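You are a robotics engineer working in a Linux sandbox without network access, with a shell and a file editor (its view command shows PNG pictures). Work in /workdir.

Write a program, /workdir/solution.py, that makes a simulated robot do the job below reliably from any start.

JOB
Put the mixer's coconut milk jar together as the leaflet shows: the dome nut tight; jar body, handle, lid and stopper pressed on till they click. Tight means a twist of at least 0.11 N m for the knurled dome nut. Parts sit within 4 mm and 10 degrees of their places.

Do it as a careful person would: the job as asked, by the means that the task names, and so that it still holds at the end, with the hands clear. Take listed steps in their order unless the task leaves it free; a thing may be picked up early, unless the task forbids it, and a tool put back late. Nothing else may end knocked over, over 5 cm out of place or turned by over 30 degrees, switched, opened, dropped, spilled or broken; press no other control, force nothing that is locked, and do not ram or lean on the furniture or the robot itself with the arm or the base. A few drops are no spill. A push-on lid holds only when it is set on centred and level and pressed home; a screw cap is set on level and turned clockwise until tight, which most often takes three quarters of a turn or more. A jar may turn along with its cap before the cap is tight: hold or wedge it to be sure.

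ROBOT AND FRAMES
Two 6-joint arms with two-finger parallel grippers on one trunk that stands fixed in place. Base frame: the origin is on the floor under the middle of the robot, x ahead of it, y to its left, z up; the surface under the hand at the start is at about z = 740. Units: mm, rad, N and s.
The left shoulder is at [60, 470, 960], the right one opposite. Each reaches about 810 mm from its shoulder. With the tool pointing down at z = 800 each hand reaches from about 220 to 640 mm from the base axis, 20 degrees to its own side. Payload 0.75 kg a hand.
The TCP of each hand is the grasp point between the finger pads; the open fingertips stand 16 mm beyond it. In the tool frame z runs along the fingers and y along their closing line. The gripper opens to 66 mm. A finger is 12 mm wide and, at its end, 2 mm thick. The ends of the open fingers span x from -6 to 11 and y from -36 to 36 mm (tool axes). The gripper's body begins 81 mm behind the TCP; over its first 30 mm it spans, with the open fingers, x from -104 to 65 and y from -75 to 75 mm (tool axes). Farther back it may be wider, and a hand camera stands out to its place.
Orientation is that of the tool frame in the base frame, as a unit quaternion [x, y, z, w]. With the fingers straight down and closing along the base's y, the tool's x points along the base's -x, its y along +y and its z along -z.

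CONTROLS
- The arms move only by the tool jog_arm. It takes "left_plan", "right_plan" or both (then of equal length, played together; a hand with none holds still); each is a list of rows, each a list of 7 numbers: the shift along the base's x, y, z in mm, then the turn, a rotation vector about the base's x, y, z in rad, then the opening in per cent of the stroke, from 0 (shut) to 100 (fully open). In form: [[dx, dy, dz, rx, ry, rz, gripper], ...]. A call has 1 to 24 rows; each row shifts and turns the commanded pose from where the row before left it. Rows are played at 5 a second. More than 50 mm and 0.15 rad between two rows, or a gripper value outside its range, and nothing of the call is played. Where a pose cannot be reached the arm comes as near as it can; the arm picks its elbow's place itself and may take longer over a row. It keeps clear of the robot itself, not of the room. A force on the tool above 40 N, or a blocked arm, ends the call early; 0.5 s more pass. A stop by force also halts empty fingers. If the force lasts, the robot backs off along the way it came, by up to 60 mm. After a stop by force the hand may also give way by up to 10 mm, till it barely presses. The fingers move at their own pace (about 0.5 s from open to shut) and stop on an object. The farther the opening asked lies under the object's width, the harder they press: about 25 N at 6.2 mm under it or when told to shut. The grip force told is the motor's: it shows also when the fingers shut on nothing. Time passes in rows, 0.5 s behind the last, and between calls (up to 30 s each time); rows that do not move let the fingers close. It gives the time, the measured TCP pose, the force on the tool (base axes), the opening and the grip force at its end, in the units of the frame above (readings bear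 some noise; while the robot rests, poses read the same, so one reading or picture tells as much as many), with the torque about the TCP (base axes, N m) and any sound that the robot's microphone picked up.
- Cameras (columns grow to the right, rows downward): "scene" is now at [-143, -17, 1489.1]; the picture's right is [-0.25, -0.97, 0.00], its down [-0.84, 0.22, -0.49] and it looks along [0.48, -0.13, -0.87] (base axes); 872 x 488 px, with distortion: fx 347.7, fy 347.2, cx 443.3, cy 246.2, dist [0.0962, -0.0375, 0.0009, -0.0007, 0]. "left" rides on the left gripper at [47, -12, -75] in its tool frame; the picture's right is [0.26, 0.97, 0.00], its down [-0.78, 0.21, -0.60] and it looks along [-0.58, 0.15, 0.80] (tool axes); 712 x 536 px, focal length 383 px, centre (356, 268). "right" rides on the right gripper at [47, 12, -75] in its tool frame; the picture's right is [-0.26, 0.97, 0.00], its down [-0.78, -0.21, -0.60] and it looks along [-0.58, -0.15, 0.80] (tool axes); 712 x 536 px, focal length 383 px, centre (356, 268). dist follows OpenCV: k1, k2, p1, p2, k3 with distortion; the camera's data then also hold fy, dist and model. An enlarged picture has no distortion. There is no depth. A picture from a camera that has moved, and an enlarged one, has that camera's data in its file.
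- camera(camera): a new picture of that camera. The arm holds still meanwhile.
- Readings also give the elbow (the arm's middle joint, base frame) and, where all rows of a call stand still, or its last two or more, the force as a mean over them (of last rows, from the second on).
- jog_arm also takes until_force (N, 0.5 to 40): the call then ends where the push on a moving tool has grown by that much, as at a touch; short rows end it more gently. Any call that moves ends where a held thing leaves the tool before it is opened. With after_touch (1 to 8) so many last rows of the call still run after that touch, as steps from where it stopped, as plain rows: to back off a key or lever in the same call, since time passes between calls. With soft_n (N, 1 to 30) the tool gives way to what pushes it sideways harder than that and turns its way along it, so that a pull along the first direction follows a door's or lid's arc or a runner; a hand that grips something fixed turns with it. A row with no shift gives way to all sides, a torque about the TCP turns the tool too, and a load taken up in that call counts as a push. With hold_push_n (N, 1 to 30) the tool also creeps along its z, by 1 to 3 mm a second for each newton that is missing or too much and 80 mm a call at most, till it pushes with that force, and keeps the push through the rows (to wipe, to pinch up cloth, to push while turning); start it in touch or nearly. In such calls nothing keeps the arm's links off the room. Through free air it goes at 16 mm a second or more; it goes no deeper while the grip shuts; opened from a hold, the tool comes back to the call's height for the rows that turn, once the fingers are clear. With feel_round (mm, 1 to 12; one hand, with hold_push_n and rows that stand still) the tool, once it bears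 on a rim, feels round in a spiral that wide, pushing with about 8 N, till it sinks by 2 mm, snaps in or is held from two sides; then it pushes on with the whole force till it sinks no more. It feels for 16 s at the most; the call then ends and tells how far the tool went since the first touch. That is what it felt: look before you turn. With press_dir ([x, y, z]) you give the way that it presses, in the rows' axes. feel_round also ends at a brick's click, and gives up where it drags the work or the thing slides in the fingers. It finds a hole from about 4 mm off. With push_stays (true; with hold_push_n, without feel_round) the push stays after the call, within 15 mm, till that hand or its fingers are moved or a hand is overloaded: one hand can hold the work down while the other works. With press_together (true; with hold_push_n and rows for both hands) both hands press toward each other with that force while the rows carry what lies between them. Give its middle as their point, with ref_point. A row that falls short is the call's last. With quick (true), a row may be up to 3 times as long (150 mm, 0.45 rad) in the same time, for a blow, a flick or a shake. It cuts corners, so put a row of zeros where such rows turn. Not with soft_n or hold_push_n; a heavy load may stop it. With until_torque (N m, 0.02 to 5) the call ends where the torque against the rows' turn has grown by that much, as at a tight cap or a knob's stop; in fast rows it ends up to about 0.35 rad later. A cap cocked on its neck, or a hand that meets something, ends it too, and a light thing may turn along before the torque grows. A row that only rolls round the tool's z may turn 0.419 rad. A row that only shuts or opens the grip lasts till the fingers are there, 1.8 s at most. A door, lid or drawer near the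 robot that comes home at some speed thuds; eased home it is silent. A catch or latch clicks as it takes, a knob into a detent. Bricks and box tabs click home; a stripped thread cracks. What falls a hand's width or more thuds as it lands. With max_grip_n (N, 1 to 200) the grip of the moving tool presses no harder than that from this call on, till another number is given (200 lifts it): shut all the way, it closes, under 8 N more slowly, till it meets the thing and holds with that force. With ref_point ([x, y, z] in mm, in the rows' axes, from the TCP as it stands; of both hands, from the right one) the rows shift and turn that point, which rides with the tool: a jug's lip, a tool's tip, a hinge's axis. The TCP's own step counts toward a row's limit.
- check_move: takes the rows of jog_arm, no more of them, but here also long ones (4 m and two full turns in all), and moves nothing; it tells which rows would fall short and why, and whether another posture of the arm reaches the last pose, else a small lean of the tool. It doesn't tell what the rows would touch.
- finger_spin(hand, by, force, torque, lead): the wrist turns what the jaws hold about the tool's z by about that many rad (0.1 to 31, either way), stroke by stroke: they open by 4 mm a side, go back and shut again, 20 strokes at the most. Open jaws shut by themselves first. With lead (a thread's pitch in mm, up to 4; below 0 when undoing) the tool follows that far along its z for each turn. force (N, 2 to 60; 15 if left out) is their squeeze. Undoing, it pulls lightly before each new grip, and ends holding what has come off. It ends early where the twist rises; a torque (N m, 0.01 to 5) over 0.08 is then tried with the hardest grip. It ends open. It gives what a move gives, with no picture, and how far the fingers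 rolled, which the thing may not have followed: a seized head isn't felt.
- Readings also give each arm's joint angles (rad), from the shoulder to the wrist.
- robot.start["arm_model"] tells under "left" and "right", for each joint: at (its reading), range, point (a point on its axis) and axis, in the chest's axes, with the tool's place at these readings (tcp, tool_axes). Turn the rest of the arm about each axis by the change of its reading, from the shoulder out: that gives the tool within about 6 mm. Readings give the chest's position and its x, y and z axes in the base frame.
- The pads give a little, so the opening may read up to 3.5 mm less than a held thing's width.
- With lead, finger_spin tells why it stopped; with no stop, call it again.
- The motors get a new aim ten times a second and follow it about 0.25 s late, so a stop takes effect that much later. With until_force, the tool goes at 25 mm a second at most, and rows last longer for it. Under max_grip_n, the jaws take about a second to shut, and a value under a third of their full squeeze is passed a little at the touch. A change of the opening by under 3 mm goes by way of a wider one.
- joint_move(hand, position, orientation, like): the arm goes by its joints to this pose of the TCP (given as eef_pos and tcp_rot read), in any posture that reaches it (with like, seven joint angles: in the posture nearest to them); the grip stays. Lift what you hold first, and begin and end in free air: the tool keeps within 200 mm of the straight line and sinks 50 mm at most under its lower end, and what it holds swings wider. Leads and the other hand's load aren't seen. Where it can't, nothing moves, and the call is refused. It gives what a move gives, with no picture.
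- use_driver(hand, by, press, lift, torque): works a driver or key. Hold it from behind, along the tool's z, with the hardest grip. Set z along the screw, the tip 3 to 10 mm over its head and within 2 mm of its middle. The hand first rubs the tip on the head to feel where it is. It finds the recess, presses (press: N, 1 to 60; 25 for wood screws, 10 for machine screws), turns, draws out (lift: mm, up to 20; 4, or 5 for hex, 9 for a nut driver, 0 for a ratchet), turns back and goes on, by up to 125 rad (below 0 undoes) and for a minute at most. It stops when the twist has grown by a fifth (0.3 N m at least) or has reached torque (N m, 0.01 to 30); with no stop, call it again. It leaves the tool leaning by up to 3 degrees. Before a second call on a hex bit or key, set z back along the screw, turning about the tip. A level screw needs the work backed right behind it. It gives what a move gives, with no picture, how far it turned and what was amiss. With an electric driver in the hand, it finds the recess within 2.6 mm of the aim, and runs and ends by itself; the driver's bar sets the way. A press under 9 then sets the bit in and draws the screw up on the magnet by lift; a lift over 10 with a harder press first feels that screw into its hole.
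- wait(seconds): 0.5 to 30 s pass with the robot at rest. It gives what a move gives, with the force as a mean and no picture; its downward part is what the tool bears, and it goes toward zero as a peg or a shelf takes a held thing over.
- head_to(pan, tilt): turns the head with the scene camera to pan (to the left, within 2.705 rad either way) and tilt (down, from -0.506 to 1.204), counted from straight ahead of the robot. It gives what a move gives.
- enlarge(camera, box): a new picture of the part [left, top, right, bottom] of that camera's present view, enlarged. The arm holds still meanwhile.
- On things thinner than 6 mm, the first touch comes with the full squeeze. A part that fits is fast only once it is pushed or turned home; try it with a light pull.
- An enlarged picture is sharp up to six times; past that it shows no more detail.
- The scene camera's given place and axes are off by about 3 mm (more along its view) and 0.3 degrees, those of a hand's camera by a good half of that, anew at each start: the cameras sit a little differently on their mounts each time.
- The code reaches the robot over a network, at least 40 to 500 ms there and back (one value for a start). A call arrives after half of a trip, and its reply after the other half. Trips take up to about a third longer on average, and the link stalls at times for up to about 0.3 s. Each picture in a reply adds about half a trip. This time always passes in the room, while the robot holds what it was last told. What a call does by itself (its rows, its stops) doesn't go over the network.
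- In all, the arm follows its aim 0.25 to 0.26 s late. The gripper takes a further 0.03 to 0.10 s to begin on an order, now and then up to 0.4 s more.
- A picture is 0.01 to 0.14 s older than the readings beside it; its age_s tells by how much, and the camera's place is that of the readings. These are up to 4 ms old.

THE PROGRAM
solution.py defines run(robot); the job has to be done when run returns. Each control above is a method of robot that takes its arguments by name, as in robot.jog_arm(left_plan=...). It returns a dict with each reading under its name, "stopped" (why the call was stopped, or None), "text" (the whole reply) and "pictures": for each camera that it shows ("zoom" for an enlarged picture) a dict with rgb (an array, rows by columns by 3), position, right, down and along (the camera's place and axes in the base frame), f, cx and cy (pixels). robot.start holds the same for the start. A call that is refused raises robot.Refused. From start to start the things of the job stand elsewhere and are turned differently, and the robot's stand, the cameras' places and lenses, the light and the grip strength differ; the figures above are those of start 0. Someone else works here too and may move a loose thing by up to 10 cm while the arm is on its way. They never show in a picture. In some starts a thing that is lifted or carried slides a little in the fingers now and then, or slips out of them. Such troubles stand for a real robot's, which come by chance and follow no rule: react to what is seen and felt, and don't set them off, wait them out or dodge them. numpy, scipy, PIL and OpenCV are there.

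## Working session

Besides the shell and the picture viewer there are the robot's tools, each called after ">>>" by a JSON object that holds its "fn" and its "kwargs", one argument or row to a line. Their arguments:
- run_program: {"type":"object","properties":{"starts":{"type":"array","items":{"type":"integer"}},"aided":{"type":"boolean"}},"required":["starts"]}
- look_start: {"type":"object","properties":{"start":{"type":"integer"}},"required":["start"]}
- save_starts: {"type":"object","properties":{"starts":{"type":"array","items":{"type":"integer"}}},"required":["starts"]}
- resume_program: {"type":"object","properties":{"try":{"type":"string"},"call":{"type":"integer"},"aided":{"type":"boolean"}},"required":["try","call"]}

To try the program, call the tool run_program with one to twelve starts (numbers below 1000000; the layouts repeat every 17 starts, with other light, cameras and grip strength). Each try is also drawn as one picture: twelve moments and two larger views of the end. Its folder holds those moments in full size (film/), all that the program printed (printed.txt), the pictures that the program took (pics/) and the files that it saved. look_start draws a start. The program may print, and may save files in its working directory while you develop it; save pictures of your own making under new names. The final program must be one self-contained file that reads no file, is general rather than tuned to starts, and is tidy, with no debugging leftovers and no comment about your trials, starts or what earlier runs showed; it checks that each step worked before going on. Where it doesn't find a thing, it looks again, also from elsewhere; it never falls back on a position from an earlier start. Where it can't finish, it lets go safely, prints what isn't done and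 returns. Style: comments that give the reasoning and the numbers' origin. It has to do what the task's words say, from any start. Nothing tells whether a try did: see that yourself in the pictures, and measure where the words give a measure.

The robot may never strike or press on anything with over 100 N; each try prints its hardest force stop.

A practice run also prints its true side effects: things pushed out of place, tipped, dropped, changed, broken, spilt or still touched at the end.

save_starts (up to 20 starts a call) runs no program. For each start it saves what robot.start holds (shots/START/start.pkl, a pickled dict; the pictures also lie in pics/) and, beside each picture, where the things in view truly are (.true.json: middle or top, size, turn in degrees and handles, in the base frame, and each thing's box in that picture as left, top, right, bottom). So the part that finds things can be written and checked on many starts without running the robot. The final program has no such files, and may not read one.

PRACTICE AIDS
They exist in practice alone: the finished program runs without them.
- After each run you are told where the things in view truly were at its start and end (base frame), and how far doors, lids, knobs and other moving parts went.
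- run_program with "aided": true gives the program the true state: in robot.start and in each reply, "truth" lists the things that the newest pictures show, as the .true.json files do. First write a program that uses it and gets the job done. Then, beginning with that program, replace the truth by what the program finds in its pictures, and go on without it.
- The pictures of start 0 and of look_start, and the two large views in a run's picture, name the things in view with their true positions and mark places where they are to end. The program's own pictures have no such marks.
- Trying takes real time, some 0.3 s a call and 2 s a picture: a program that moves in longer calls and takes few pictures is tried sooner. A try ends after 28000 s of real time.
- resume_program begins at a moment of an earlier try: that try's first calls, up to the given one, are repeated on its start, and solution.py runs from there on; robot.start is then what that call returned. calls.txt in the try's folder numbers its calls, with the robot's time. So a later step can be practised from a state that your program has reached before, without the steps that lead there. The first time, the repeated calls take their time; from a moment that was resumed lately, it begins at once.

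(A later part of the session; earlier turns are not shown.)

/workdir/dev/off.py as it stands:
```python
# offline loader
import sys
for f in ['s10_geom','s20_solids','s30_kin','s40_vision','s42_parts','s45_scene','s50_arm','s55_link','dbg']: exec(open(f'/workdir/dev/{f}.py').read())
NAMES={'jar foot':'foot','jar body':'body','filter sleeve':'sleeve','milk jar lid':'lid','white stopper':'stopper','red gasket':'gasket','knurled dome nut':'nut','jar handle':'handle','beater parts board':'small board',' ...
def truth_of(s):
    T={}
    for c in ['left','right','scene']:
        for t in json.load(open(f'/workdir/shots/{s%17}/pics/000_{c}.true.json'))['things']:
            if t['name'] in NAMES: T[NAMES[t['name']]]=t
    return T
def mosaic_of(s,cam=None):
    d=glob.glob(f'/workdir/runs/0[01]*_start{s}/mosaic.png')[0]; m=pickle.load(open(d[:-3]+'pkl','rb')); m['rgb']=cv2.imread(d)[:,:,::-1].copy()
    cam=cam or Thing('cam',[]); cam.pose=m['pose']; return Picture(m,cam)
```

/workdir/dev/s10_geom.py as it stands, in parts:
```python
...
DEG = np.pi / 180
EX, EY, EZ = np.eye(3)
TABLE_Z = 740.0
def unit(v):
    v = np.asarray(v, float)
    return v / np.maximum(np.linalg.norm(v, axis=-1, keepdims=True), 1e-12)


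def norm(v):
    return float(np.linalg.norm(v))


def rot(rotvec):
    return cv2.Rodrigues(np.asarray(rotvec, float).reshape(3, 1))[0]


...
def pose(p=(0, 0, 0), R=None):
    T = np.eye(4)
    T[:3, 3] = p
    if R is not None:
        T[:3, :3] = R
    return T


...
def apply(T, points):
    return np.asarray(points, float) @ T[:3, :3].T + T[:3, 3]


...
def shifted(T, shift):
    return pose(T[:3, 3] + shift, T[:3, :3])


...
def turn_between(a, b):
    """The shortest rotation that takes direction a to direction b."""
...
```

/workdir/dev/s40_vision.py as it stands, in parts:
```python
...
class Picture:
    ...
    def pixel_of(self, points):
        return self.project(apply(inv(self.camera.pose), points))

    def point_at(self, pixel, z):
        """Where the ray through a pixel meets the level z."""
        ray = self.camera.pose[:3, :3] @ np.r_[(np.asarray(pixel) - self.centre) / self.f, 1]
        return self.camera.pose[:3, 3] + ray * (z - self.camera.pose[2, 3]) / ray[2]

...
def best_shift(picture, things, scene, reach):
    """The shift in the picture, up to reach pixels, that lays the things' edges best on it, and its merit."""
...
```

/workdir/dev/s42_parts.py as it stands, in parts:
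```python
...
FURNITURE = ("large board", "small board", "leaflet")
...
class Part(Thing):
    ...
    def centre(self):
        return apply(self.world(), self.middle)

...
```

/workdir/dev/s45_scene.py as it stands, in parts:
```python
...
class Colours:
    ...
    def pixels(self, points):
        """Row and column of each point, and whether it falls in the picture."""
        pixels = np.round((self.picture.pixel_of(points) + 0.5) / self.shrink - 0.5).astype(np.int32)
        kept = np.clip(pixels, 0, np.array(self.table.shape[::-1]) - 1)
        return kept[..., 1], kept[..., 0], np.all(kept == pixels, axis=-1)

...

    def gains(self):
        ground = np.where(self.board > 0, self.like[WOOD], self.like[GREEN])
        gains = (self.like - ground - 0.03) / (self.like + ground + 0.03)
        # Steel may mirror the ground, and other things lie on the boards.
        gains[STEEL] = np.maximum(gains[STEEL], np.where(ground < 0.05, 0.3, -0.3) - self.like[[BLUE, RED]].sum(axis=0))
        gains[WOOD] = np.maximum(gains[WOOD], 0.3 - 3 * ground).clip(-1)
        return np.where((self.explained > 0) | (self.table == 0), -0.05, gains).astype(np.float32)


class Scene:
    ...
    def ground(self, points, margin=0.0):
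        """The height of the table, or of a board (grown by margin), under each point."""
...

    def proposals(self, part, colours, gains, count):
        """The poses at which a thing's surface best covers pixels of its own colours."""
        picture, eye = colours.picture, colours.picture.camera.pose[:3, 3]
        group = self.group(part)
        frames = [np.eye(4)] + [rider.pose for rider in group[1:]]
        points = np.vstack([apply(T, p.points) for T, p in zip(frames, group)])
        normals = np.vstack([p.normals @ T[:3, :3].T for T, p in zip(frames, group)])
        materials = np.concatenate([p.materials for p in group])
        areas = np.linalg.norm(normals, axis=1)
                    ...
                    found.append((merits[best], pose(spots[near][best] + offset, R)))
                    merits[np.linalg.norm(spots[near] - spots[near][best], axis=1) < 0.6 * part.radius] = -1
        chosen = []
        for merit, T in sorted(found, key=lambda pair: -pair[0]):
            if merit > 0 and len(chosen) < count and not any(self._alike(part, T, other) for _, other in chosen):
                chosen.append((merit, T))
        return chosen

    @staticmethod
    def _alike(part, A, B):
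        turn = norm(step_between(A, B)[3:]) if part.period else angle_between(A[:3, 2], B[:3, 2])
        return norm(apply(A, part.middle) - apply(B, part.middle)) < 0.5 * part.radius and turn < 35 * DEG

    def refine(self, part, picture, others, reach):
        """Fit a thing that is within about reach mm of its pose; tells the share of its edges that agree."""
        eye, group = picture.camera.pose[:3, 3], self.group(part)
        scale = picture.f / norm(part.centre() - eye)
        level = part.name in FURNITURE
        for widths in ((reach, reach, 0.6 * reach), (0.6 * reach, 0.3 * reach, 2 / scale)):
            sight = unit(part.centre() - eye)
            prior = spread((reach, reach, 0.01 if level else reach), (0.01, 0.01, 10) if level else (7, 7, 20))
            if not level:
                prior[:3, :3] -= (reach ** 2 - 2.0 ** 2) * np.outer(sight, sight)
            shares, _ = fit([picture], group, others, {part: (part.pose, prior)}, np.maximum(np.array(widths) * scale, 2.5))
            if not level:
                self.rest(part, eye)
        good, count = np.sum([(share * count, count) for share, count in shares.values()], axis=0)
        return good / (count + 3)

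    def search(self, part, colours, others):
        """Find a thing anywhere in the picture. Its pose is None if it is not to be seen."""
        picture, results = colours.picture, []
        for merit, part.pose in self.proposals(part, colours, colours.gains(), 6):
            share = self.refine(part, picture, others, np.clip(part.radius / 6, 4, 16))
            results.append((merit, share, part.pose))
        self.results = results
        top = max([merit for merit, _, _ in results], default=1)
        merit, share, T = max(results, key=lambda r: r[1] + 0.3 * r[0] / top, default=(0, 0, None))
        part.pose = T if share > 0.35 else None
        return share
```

View /workdir/pics/a.png

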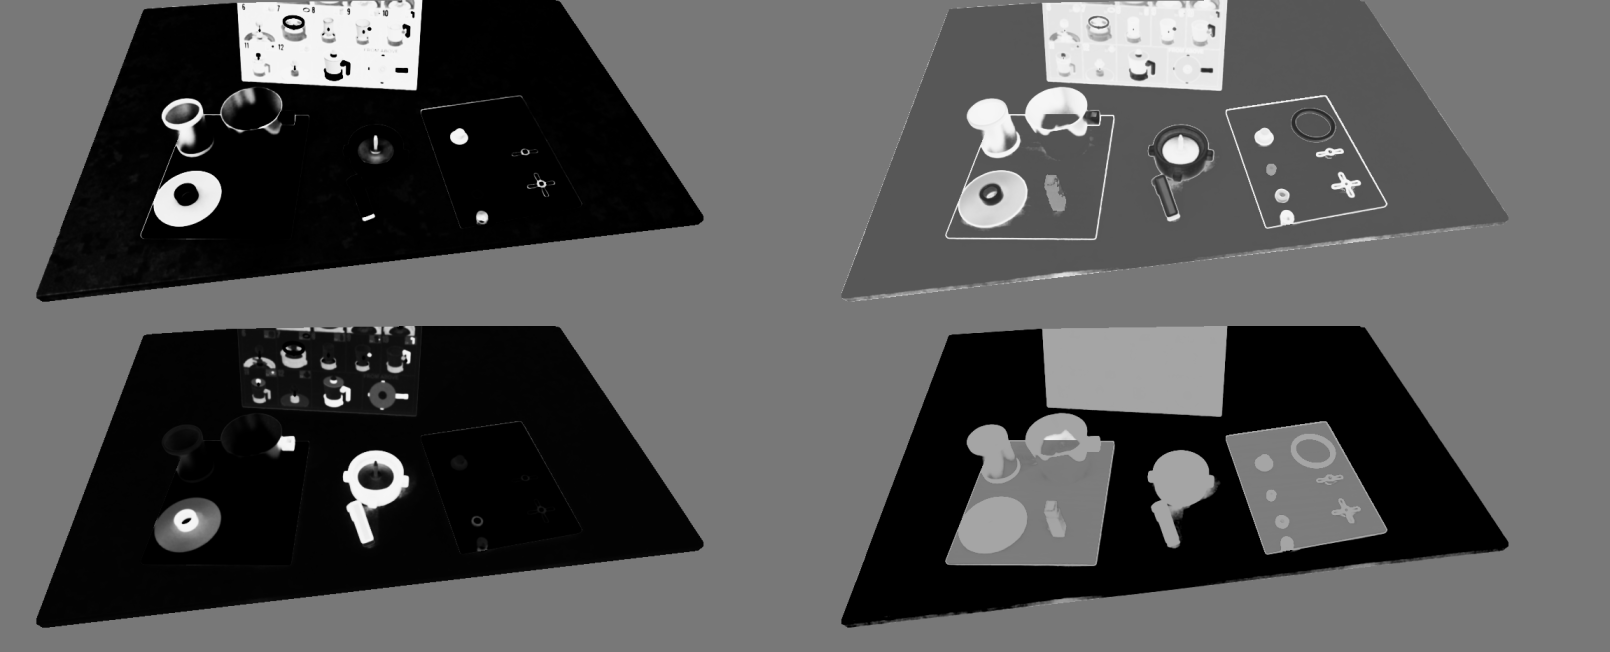

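```bash
cd /workdir/dev; python3 - <<'E'
s=open('s45_scene.py').read()
a=s.index('    def proposals(');b=s.index('    @staticmethod\n    def _alike')
s=s[:a]+'''    def proposals(self, part, colours, up):
        """The poses, best first, at which a thing resting this way up covers pixels of its own colours."""
        picture, eye, gains = colours.picture, colours.picture.camera.pose[:3, 3], colours.gains
        group = self.group(part)
        frames = [np.eye(4)] + [rider.pose for rider in group[1:]]
        points = np.vstack([apply(T, p.points) for T, p in zip(frames, group)])
        normals = np.vstack([p.normals @ T[:3, :3].T for T, p in zip(frames, group)])
        materials = np.concatenate([p.materials for p in group])
        areas = np.linalg.norm(normals, axis=1)
        picks = np.random.default_rng(0).choice(len(points), 360, p=areas / areas.sum())
        stride = float(np.clip(part.radius / 9, 3, 16))
        spots = np.stack(np.meshgrid(np.arange(180, 800, stride), np.arange(-800, 560, stride), TABLE_Z), axis=-1).reshape(-1, 3)
        spots[:, 2] = TABLE_Z if part.name in FURNITURE else self.ground(spots)
        # Only spots near some pixels of the thing's main colour are worth trying.
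        signs = cv2.morphologyEx((gains[np.bincount(materials, areas).argmax()] > 0.4).astype(np.uint8), cv2.MORPH_OPEN, np.ones((3, 3)))
        off_sign = cv2.distanceTransform(1 - signs, cv2.DIST_L2, 3) * colours.shrink / picture.f
        R = turn_between(up, EZ)
        spots[:, 2] += R[2] @ part.middle - (points @ R[2]).min()
        rows, columns, inside = colours.pixels(spots)
        spots = spots[(inside | (part.name == "leaflet")) & (
            off_sign[rows, columns] * np.linalg.norm(spots - eye, axis=1) < part.radius * (0.9 if part.name == "gasket" else 0.4))]
        period, found = max(p.period for p in group) if abs(up[2]) == 1 else 2 * np.pi, []
        for yaw in np.arange(0, max(period, 1e-3) * (len(spots) > 0), (6 if part.name in FURNITURE else 15) * DEG):
            R = rot(EZ * yaw) @ turn_between(up, EZ)
            facing = unit(eye - spots) @ (unit(normals[picks]) @ R.T).T
            seen = np.flatnonzero(facing.max(axis=0) > 0.1)
            weights = np.maximum(facing[:, seen[:160]], 0) * len(seen) / len(seen[:160]) / len(picks)
            rows, columns, inside = colours.pixels(spots[:, None] + (points[picks[seen[:160]]] - part.middle) @ R.T)
            merits = np.sum(weights * inside * gains[materials[picks[seen[:160]]], rows, columns], axis=1)
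            for _ in range(4):
                best = merits.argmax()
                found.append((merits[best], pose(spots[best] - R @ part.middle, R)))
                merits[np.linalg.norm(spots - spots[best], axis=1) < 0.5 * part.radius] = -1
        chosen = []
        for merit, T in sorted(found, key=lambda pair: -pair[0]):
            if merit > 0 and len(chosen) < 6 and not any(self._alike(part, T, other) for _, other in chosen):
                chosen.append((merit, T))
        return chosen

'''+s[b:]
s=s.replace('''        level = part.name in FURNITURE
''','''        level = part.name in FURNITURE
        shift, _ = best_shift(picture, group, others, 1.5 * reach * scale)
        part.pose = shifted(part.pose, picture.point_at(picture.pixel_of(part.centre()) + shift, part.centre()[2]) - part.centre())
''').replace("((reach, reach, 0.6 * reach), (0.6 * reach, 0.3 * reach, 2 / scale))","((0.7 * reach, 0.5 * reach), (0.4 * reach, 0.25 * reach, 2 / scale))")
a=s.index('    def search(')
s=s[:a]+'''    def search(self, part, colours, others):
        """Find a thing anywhere in the picture. Its pose is None if it is not to be seen."""
        colours.weigh()
        lists = [self.proposals(part, colours, up) for up in part.ups]
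        top, results = max([merit for found in lists for merit, _ in found], default=1), []
        for found in lists:
            for merit, part.pose in found[:6 if found is lists[0] else 2]:
                if merit > 0.45 * top:
                    share = self.refine(part, colours.picture, others, np.clip(part.radius / 6, 4, 16))
                    results.append((merit, share, part.pose))
        self.results = results
        _, share, T = max(results, key=lambda r: r[1] + 0.3 * r[0] / top, default=(0, 0, None))
        part.pose = T if share > 0.35 else None
        return share


'''
s=s.replace("    def gains(self):","    def weigh(self):").replace("0.3, -0.3)","0.3, -0.15)").replace("        return np.where((self.explained > 0)","        self.gains = np.where((self.explained > 0)")
open('s45_scene.py','w').write(s)
E
sed -i '$d' d1.py; OMP_NUM_THREADS=1 python3 d1.py 17;  python3 -c "
import cv2;i=cv2.imread('../pics/det17.png');cv2.imwrite('../pics/a.png',i[:750,350:1750])"
```

```text
17 19s large board 0.69 e[-3.  4.  0.] tilt 0/0 dyaw -1 t3.2 [(0.257, 0.69), (0.239, 0.57), (0.236, 0.47), (0.225, 0.09), (0.214, 0.04), (0.209, 0.34)]
   small board 0.81 e[-5.  5.  0.] tilt 0/0 dyaw 0 t2.0 [(0.286, 0.61), (0.279, 0.81), (0.242, 0.08), (0.24, 0.11), (0.215, 0.09), (0.21, 0.1)]
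   foot 0.90 e[-6.  5.  1.] tilt 1/0 dyaw -0 t0.4 [(0.192, 0.9), (0.188, 0.75)]
   lid 0.94 e[-4.  4.  0.] tilt 0/0 dyaw 0 t1.4 [(0.201, 0.94), (0.18, 0.64), (0.152, 0.3), (0.148, 0.3)]
   gasket 0.96 e[-8.  6.  1.] tilt 1/0 dyaw -0 t0.2 [(0.238, 0.96)]
   sleeve 0.73 e[-4.  4.  0.] tilt 1/0 dyaw -0 t2.2 [(0.185, 0.73), (0.115, 0.36), (0.106, 0.1), (0.098, 0.11), (0.19, 0.15), (0.185, 0.5), (0.166, 0.76), (0.143, 0.62)]
   body 0.71 e[-6.  3.  1.] tilt 1/0 dyaw -0 t2.9 [(0.097, 0.71), (0.094, 0.13), (0.085, 0.15), (0.084, 0.19), (0.082, 0.7), (0.08, 0.21), (0.145, 0.3), (0.144, 0.2), (0.119, 0.23), (0.108, 0.11)]
   handle 0.90 e[-5.  5.  0.] tilt 61/59 dyaw -1 t2.0 [(0.171, 0.84), (0.138, 0.48), (0.103, 0.48), (0.126, 0.37), (0.1, 0.27), (0.098, 0.25), (0.202, 0.9), (0.138, 0.7), (0.176, 0.63), (0.173, 0.54), (0.166, 0.5), (0.158, 0.63)]
   stopper 0.77 e[-7.  5.  0.] tilt 1/0 dyaw 0 t0.8 [(0.18, 0.77), (0.223, 0.58), (0.221, 0.58), (0.208, 0.5), (0.193, 0.49), (0.228, 0.71), (0.105, 0.71)]
   nut 0.62 e[-6.  5.  0.] tilt 0/0 dyaw 0 t1.2 [(0.238, 0.62), (0.172, 0.62), (0.147, 0.62), (0.146, 0.62), (0.246, 0.52), (0.24, 0.56), (0.227, 0.59), (0.162, 0.59)]
```

View /workdir/pics/a.png

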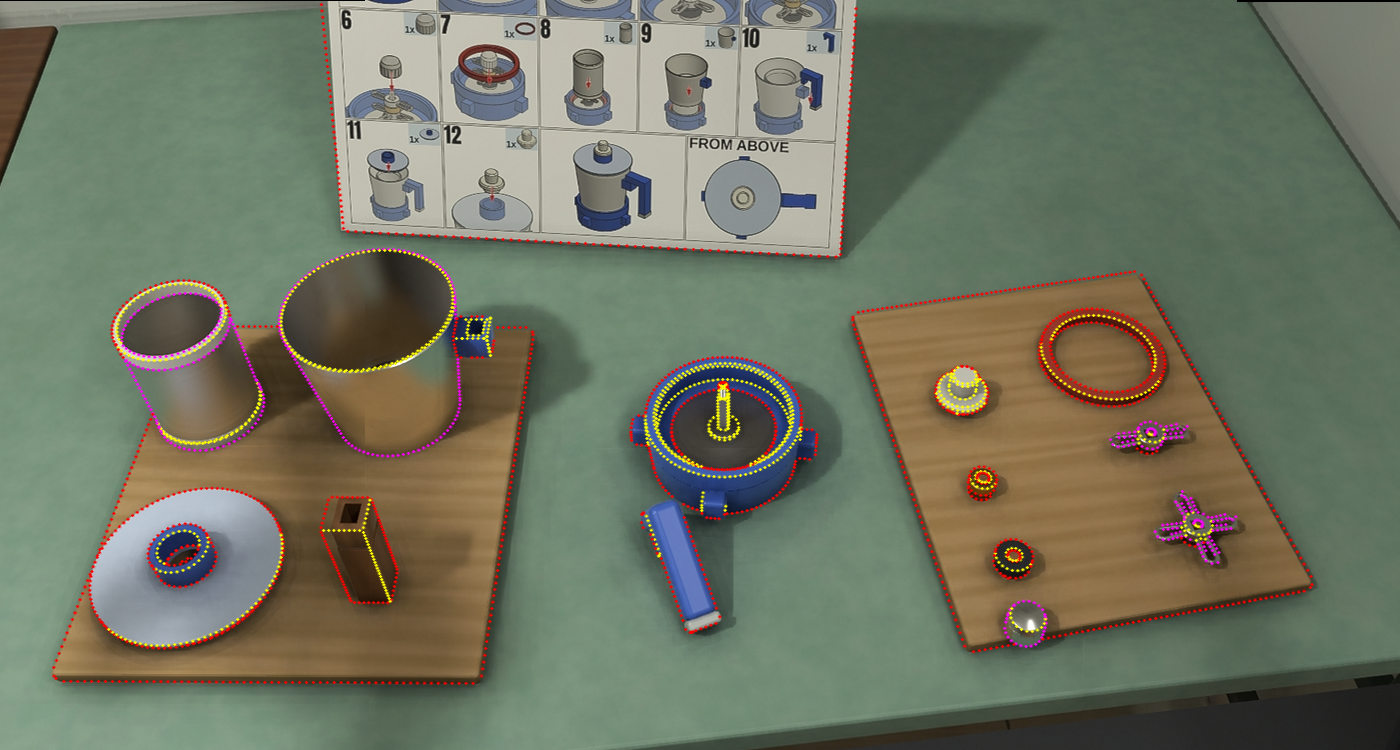

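```bash
cd /workdir; ls; ls dev; wc -l dev/s*.py
```

```text
dev
mont.py
pics
runs
shots
solution.py
start0
survey.py
base.py
c1.py
c2.py
cal_007_start0.pkl
cal_007_start17.pkl
d1.py
dbg.py
e1.py
e2.py
e3.py
e4.py
e5.py
g1.py
g2.py
g3.pkl
g3.py
g4.py
gfit_shapes.py
harness.py
k1.py
k2.py
k3.py
k4.py
k5.py
kin0.py
o1.txt
o2.txt
off.py
s10_geom.py
s20_solids.py
s30_kin.py
s40_vision.py
s42_parts.py
s45_scene.py
s50_arm.py
s55_link.py
sfit.py
   98 dev/s10_geom.py
  160 dev/s20_solids.py
   50 dev/s30_kin.py
  244 dev/s40_vision.py
   94 dev/s42_parts.py
  162 dev/s45_scene.py
  111 dev/s50_arm.py
   78 dev/s55_link.py
   62 dev/sfit.py
 1059 total
```

```bash
cd /workdir/dev; cat s10_geom.py s20_solids.py s30_kin.py
```

```text
import cv2
import numpy as np
from scipy.linalg import block_diag
from scipy.spatial import ConvexHull
from scipy.spatial.transform import Rotation

# ---------------------------------------------------------------------------
# Poses are 4 x 4 matrices; lengths are in mm, angles in rad.
# ---------------------------------------------------------------------------
DEG = np.pi / 180
EX, EY, EZ = np.eye(3)
TABLE_Z = 740.0


def unit(v):
    v = np.asarray(v, float)
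    return v / np.maximum(np.linalg.norm(v, axis=-1, keepdims=True), 1e-12)


def norm(v):
    return float(np.linalg.norm(v))


def rot(rotvec):
    return cv2.Rodrigues(np.asarray(rotvec, float).reshape(3, 1))[0]


def rotvec(R):
    return Rotation.from_matrix(R[:3, :3]).as_rotvec()


def pose(p=(0, 0, 0), R=None):
    T = np.eye(4)
    T[:3, 3] = p
    if R is not None:
        T[:3, :3] = R
    return T


def inv(T):
    return pose(-T[:3, :3].T @ T[:3, 3], T[:3, :3].T)


def apply(T, points):
    return np.asarray(points, float) @ T[:3, :3].T + T[:3, 3]


def moved(T, step):
    """T shifted by step[:3] and turned about its own origin by step[3:] (outer axes)."""
    return pose(T[:3, 3] + step[:3], rot(step[3:]) @ T[:3, :3])


def shifted(T, shift):
    return pose(T[:3, 3] + shift, T[:3, :3])


def step_between(A, B):
    """The step for which moved(A, step) is B."""
    return np.r_[B[:3, 3] - A[:3, 3], rotvec(B[:3, :3] @ A[:3, :3].T)]


def turn_between(a, b):
    """The shortest rotation that takes direction a to direction b."""
    a, b = unit(a), unit(b)
    axis = np.cross(a, b)
    if norm(axis) < 1e-9:
        axis = np.cross(a, EX if abs(a[0]) < 0.9 else EY)
    return rot(unit(axis) * angle_between(a, b))


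def angle_between(a, b):
    return float(np.arccos(np.clip(unit(a) @ unit(b), -1, 1)))


def yaw_of(T):
    return float(np.arctan2(T[1, 0], T[0, 0]))


def wrap(angle, period=2 * np.pi):
    return (angle + period / 2) % period - period / 2


def heading(angle):
    return np.array([np.cos(angle), np.sin(angle), 0.0])


def spread(mm, degrees):
    """A pose covariance from standard deviations; either may be one number or three."""
    return np.diag(np.r_[np.ones(3) * mm, np.ones(3) * degrees * DEG] ** 2)


def lever(offset):
    """Turns a step of one point of a body into the step of the point at offset from it."""
    A = np.eye(6)
    A[:3, 3:] = np.cross(np.eye(3), offset).T
    return A


# ---------------------------------------------------------------------------
# Solids. Every part is modelled from two kinds: turned ones and convex ones.
# Each can tell where a ray meets it and which edges a camera would see.
# ---------------------------------------------------------------------------
GREEN, WOOD, BLUE, RED, WHITE, BLACK, BRASS, BROWN, STEEL, FINGER = range(10)


class Lathe:
    """A solid of revolution about z from its (radius, height) outline, taken anticlockwise."""

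    def __init__(self, material, outline, at=(0, 0)):
        self.material = material
        self.at = np.array([at[0], at[1], 0.0])
        self.a = np.array(outline, float)
        self.b = np.roll(self.a, -1, axis=0)
        along = unit(self.b - self.a)
        self.normal = np.c_[along[:, 1], -along[:, 0]]
        bend = np.sum(self.normal * np.roll(self.normal, 1, axis=0), axis=1)
        self.crease = (self.a[:, 0] > 0) & (bend < 0.999)
        self.sharp = bend < 0.8
        low, high = self.a[:, 1].min(), self.a[:, 1].max()
        self.centre = self.at + [0, 0, (low + high) / 2]
        self.radius = float(np.hypot(self.a[:, 0].max(), (high - low) / 2))

    def hit(self, eye, rays):
        """Distance along each unit ray to the surface; inf where it misses."""
        o = eye - self.at
        dx, dy, dz = (rays[:, k, None] for k in range(3))
        (r0, z0), (r1, z1) = self.a.T, self.b.T
        flat = np.abs(z1 - z0) < 1e-6
        slope = (r1 - r0) / np.where(flat, 1, z1 - z0)
        base = r0 + slope * (o[2] - z0)
        qa = dx * dx + dy * dy - (slope * dz) ** 2
        qb = o[0] * dx + o[1] * dy - base * slope * dz
        qc = o[0] ** 2 + o[1] ** 2 - base ** 2
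        with np.errstate(all="ignore"):
            root = np.sqrt(qb * qb - qa * qc)
            best = np.full(qa.shape, np.inf)
            for t in ((-qb - root) / qa, (-qb + root) / qa):
                z = o[2] + t * dz
                best = np.where(~flat & (t > 0) & ((z - z0) * (z - z1) <= 0), np.minimum(best, t), best)
            t = (z0 - o[2]) / dz
            r = np.hypot(o[0] + t * dx, o[1] + t * dy)
            best = np.where(flat & (t > 0) & ((r - r0) * (r - r1) <= 0), t, best)
        return best.min(axis=1)

    def edges(self, eye, spacing):
        """Points and tangents of the outline and the sharp creases as seen from the eye."""
        o = eye - self.at
        reach, bearing = np.hypot(o[0], o[1]) + 1e-9, np.arctan2(o[1], o[0])
        points, tangents = [], []
        for k in np.flatnonzero(self.crease):
            r, z = self.a[k]
            phi = np.linspace(0, 2 * np.pi, int(np.clip(2 * np.pi * r / spacing, 12, 120)), endpoint=False)
            facing = [n[0] * (reach * np.cos(phi - bearing) - r) + n[1] * (o[2] - z) > 0
                      for n in (self.normal[k - 1], self.normal[k])]
            phi = phi[(facing[0] != facing[1]) | (facing[0] & self.sharp[k])]
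            points.append(np.c_[r * np.cos(phi), r * np.sin(phi), np.full(len(phi), z)])
            tangents.append(np.c_[-np.sin(phi), np.cos(phi), np.zeros(len(phi))])
        for a, b, n in zip(self.a, self.b, self.normal):
            count = min(int(norm(b - a) / spacing), 40)
            if n[0] < 0.1 or count == 0:
                continue
            cosine = (a[0] - n[1] * (o[2] - a[1]) / n[0]) / reach
            if abs(cosine) < 1:
                for phi in bearing + np.arccos(cosine) * np.array([1, -1]):
                    ends = np.outer([a[0], b[0]], heading(phi)) + np.outer([a[1], b[1]], EZ)
                    points.append(ends[0] + np.outer((np.arange(count) + 0.5) / count, ends[1] - ends[0]))
                    tangents.append(np.tile(unit(ends[1] - ends[0]), (count, 1)))
        return np.vstack(points) + self.at, np.vstack(tangents), None

    def surface(self, spacing):
        """Points on the surface, each with its normal scaled by the area it stands for."""
        points, normals = [], []
        for a, b, n in zip(self.a, self.b, self.normal):
            count = int(norm(b - a) / spacing) + 1
            for r, z in a + np.outer(np.arange(count) / count, b - a):
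                phi = np.linspace(0, 2 * np.pi, int(2 * np.pi * r / spacing) + 1, endpoint=False)
                area = 2 * np.pi * (r + (b[0] - a[0]) / count / 2) * norm(b - a) / count / len(phi)
                points.append(np.c_[r * np.cos(phi), r * np.sin(phi), np.full(len(phi), z)])
                normals.append(area * np.c_[n[0] * np.cos(phi), n[0] * np.sin(phi), np.full(len(phi), n[1])])
        return np.vstack(points) + self.at, np.vstack(normals)


class Hull:
    """The convex hull of some points, grown by a rounding radius."""

    def __init__(self, material, corners, rounding=0.0):
        self.material, self.rounding = material, rounding
        self.corners = np.array(corners, float)
        hull = ConvexHull(self.corners)
        self.planes = hull.equations[np.unique(hull.equations.round(5), axis=0, return_index=True)[1]]
        ends, normals = [], []
        for face, (simplex, neighbours) in enumerate(zip(hull.simplices, hull.neighbors)):
            for k, other in enumerate(neighbours):
                pair = hull.equations[[face, other], :3]
                if other > face and pair[0] @ pair[1] < 0.9999:
                    ends.append(self.corners[np.sort(np.delete(simplex, k))])
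                    normals.append(pair)
        self.ends, self.normals = np.array(ends), np.array(normals)
        self.centre = self.corners.mean(axis=0)
        self.radius = float(np.linalg.norm(self.corners - self.centre, axis=1).max() + rounding)

    def hit(self, eye, rays):
        height = self.planes[:, :3] @ eye + self.planes[:, 3] - self.rounding
        rate = rays @ self.planes[:, :3].T
        t = -height / np.where(np.abs(rate) < 1e-12, 1e-12, rate)
        enter = np.where(rate < 0, t, -np.inf).max(axis=1)
        leave = np.where(rate >= 0, t, np.inf).min(axis=1)
        return np.where((enter < leave) & (enter > 0), enter, np.inf)

    def edges(self, eye, spacing):
        """Points, tangents and outward directions (zero at a crease) of the visible edges."""
        facing = np.einsum("ekj,ej->ek", self.normals, eye - self.ends[:, 0]) > self.rounding
        outline = facing[:, 0] != facing[:, 1]
        square = np.sum(self.normals[:, 0] * self.normals[:, 1], axis=1) < 0.5
        crease = facing.all(axis=1) & square & (self.rounding < 1.0)
        points, tangents, outward = [np.zeros((0, 3))], [np.zeros((0, 3))], [np.zeros((0, 3))]
        for k in np.flatnonzero(outline | crease):
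            a, b = self.ends[k]
            count = min(int(norm(b - a) / spacing + 0.7), 60)
            if count:
                out = unit(self.normals[k].sum(axis=0))
                if outline[k]:
                    side = unit(np.cross(b - a, a - eye))
                    out = side * np.sign(side @ out)
                points.append(a + self.rounding * out + np.outer((np.arange(count) + 0.5) / count, b - a))
                tangents.append(np.tile(unit(b - a), (count, 1)))
                outward.append(np.tile(out * outline[k], (count, 1)))
        return np.vstack(points), np.vstack(tangents), np.vstack(outward)

    def surface(self, spacing):
        """As for a turned solid; each face is taken to be a rectangle."""
        points, normals = [], []
        for plane in self.planes:
            face = self.corners[np.abs(self.corners @ plane[:3] + plane[3]) < 1e-3]
            sides = sorted(face - face[0], key=norm)[1:3]
            sizes = [norm(side) + self.rounding for side in sides]
            u, v = np.meshgrid(*[np.linspace(0, 1, int(size / spacing + 1.7)) for size in sizes])
            points.append(face[0] + self.rounding * plane[:3] + np.outer(u, sides[0]) + np.outer(v, sides[1]))
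            normals.append(np.tile(plane[:3] * sizes[0] * sizes[1] / u.size, (u.size, 1)))
        return np.vstack(points), np.vstack(normals)


def box(material, xs, ys, zs, rounding=0.0, yaw=0.0):
    spans = [(low + rounding, high - rounding) for low, high in (xs, ys, zs)]
    corners = np.array([[x, y, z] for x in spans[0] for y in spans[1] for z in spans[2]])
    return Hull(material, corners @ rot(EZ * yaw).T, rounding)


def wire(material, a, b, radius):
    """A level rod from a to b."""
    side = np.cross(unit(np.subtract(b, a)), EZ)
    return Hull(material, [end + 0.01 * (i * side + j * EZ) for end in (a, b) for i in (-1, 1) for j in (-1, 1)], radius)


def ring(material, inner, outer, low, high, at=(0, 0)):
    return Lathe(material, [(inner, low), (outer, low), (outer, high), (inner, high)], at)


# ---------------------------------------------------------------------------
# Arm kinematics. Link lengths are those that reproduce the TCP readings from
# the joint readings; the left arm mirrors the right one in joints 1, 4 and 6.
# ---------------------------------------------------------------------------
SIDE = {"right": 1, "left": -1}
UPPER_ARM, ELBOW_SET, FOREARM, HAND = 300.0, 59.55, 300.0, 199.8
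JOINT_LOW = np.array([-3.054, -1.815, 0.035, -3.054, -1.832, -3.054])
JOINT_HIGH = np.array([3.054, 1.221, 3.106, 3.054, 2.199, 3.054])


def shoulder(side):
    return np.array([60.0, -470.0 * side, 960.0])


def chain(side, q):
    """The tool's pose, and each joint's axis and a point on it."""
    R, p, axes, points = np.eye(3), shoulder(side), [], []
    links = ((0, 0, 0), (ELBOW_SET, 0, UPPER_ARM), (0, 0, FOREARM), (0, 0, 0), (0, 0, 0), (0, 0, HAND))
    for angle, axis, link in zip(q, (side * EZ, EY, EY, side * EZ, EY, side * EZ), links):
        axes.append(R @ axis)
        points.append(p)
        R = R @ rot(axis * angle)
        p = p + R @ link
    return pose(p, R), np.array(axes), np.array(points)


def forward(side, q):
    return chain(side, q)[0]


def jacobian(side, q, point=None):
    """Shift (of the TCP, or of a point that rides with it) and turn for each joint's turn."""
    T, axes, points = chain(side, q)
    return np.vstack([np.cross(axes, (T[:3, 3] if point is None else point) - points).T, axes.T])


def inverse(side, T):
    """Joint angles for a tool pose, elbow up and wrist bent down; None beyond the arm's length."""
    wrist = T[:3, 3] - HAND * T[:3, 2] - shoulder(side)
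    upper, span = np.hypot(UPPER_ARM, ELBOW_SET), norm(wrist)
    if not 60 < span < upper + FOREARM:
        return None
    bend = np.arccos((span ** 2 - upper ** 2 - FOREARM ** 2) / (2 * upper * FOREARM))
    lean = np.arctan2(np.hypot(*wrist[:2]), wrist[2]) - np.arctan2(FOREARM * np.sin(bend), upper + FOREARM * np.cos(bend))
    set_angle, waist = np.arctan2(ELBOW_SET, UPPER_ARM), np.arctan2(wrist[1], wrist[0])
    R = (rot(EZ * waist) @ rot(EY * (lean + bend))).T @ T[:3, :3]
    return np.array([side * waist, lean - set_angle, bend + set_angle, side * np.arctan2(R[1, 2], R[0, 2]),
                     np.arccos(np.clip(R[2, 2], -1, 1)), side * np.arctan2(R[2, 1], -R[2, 0])])
```

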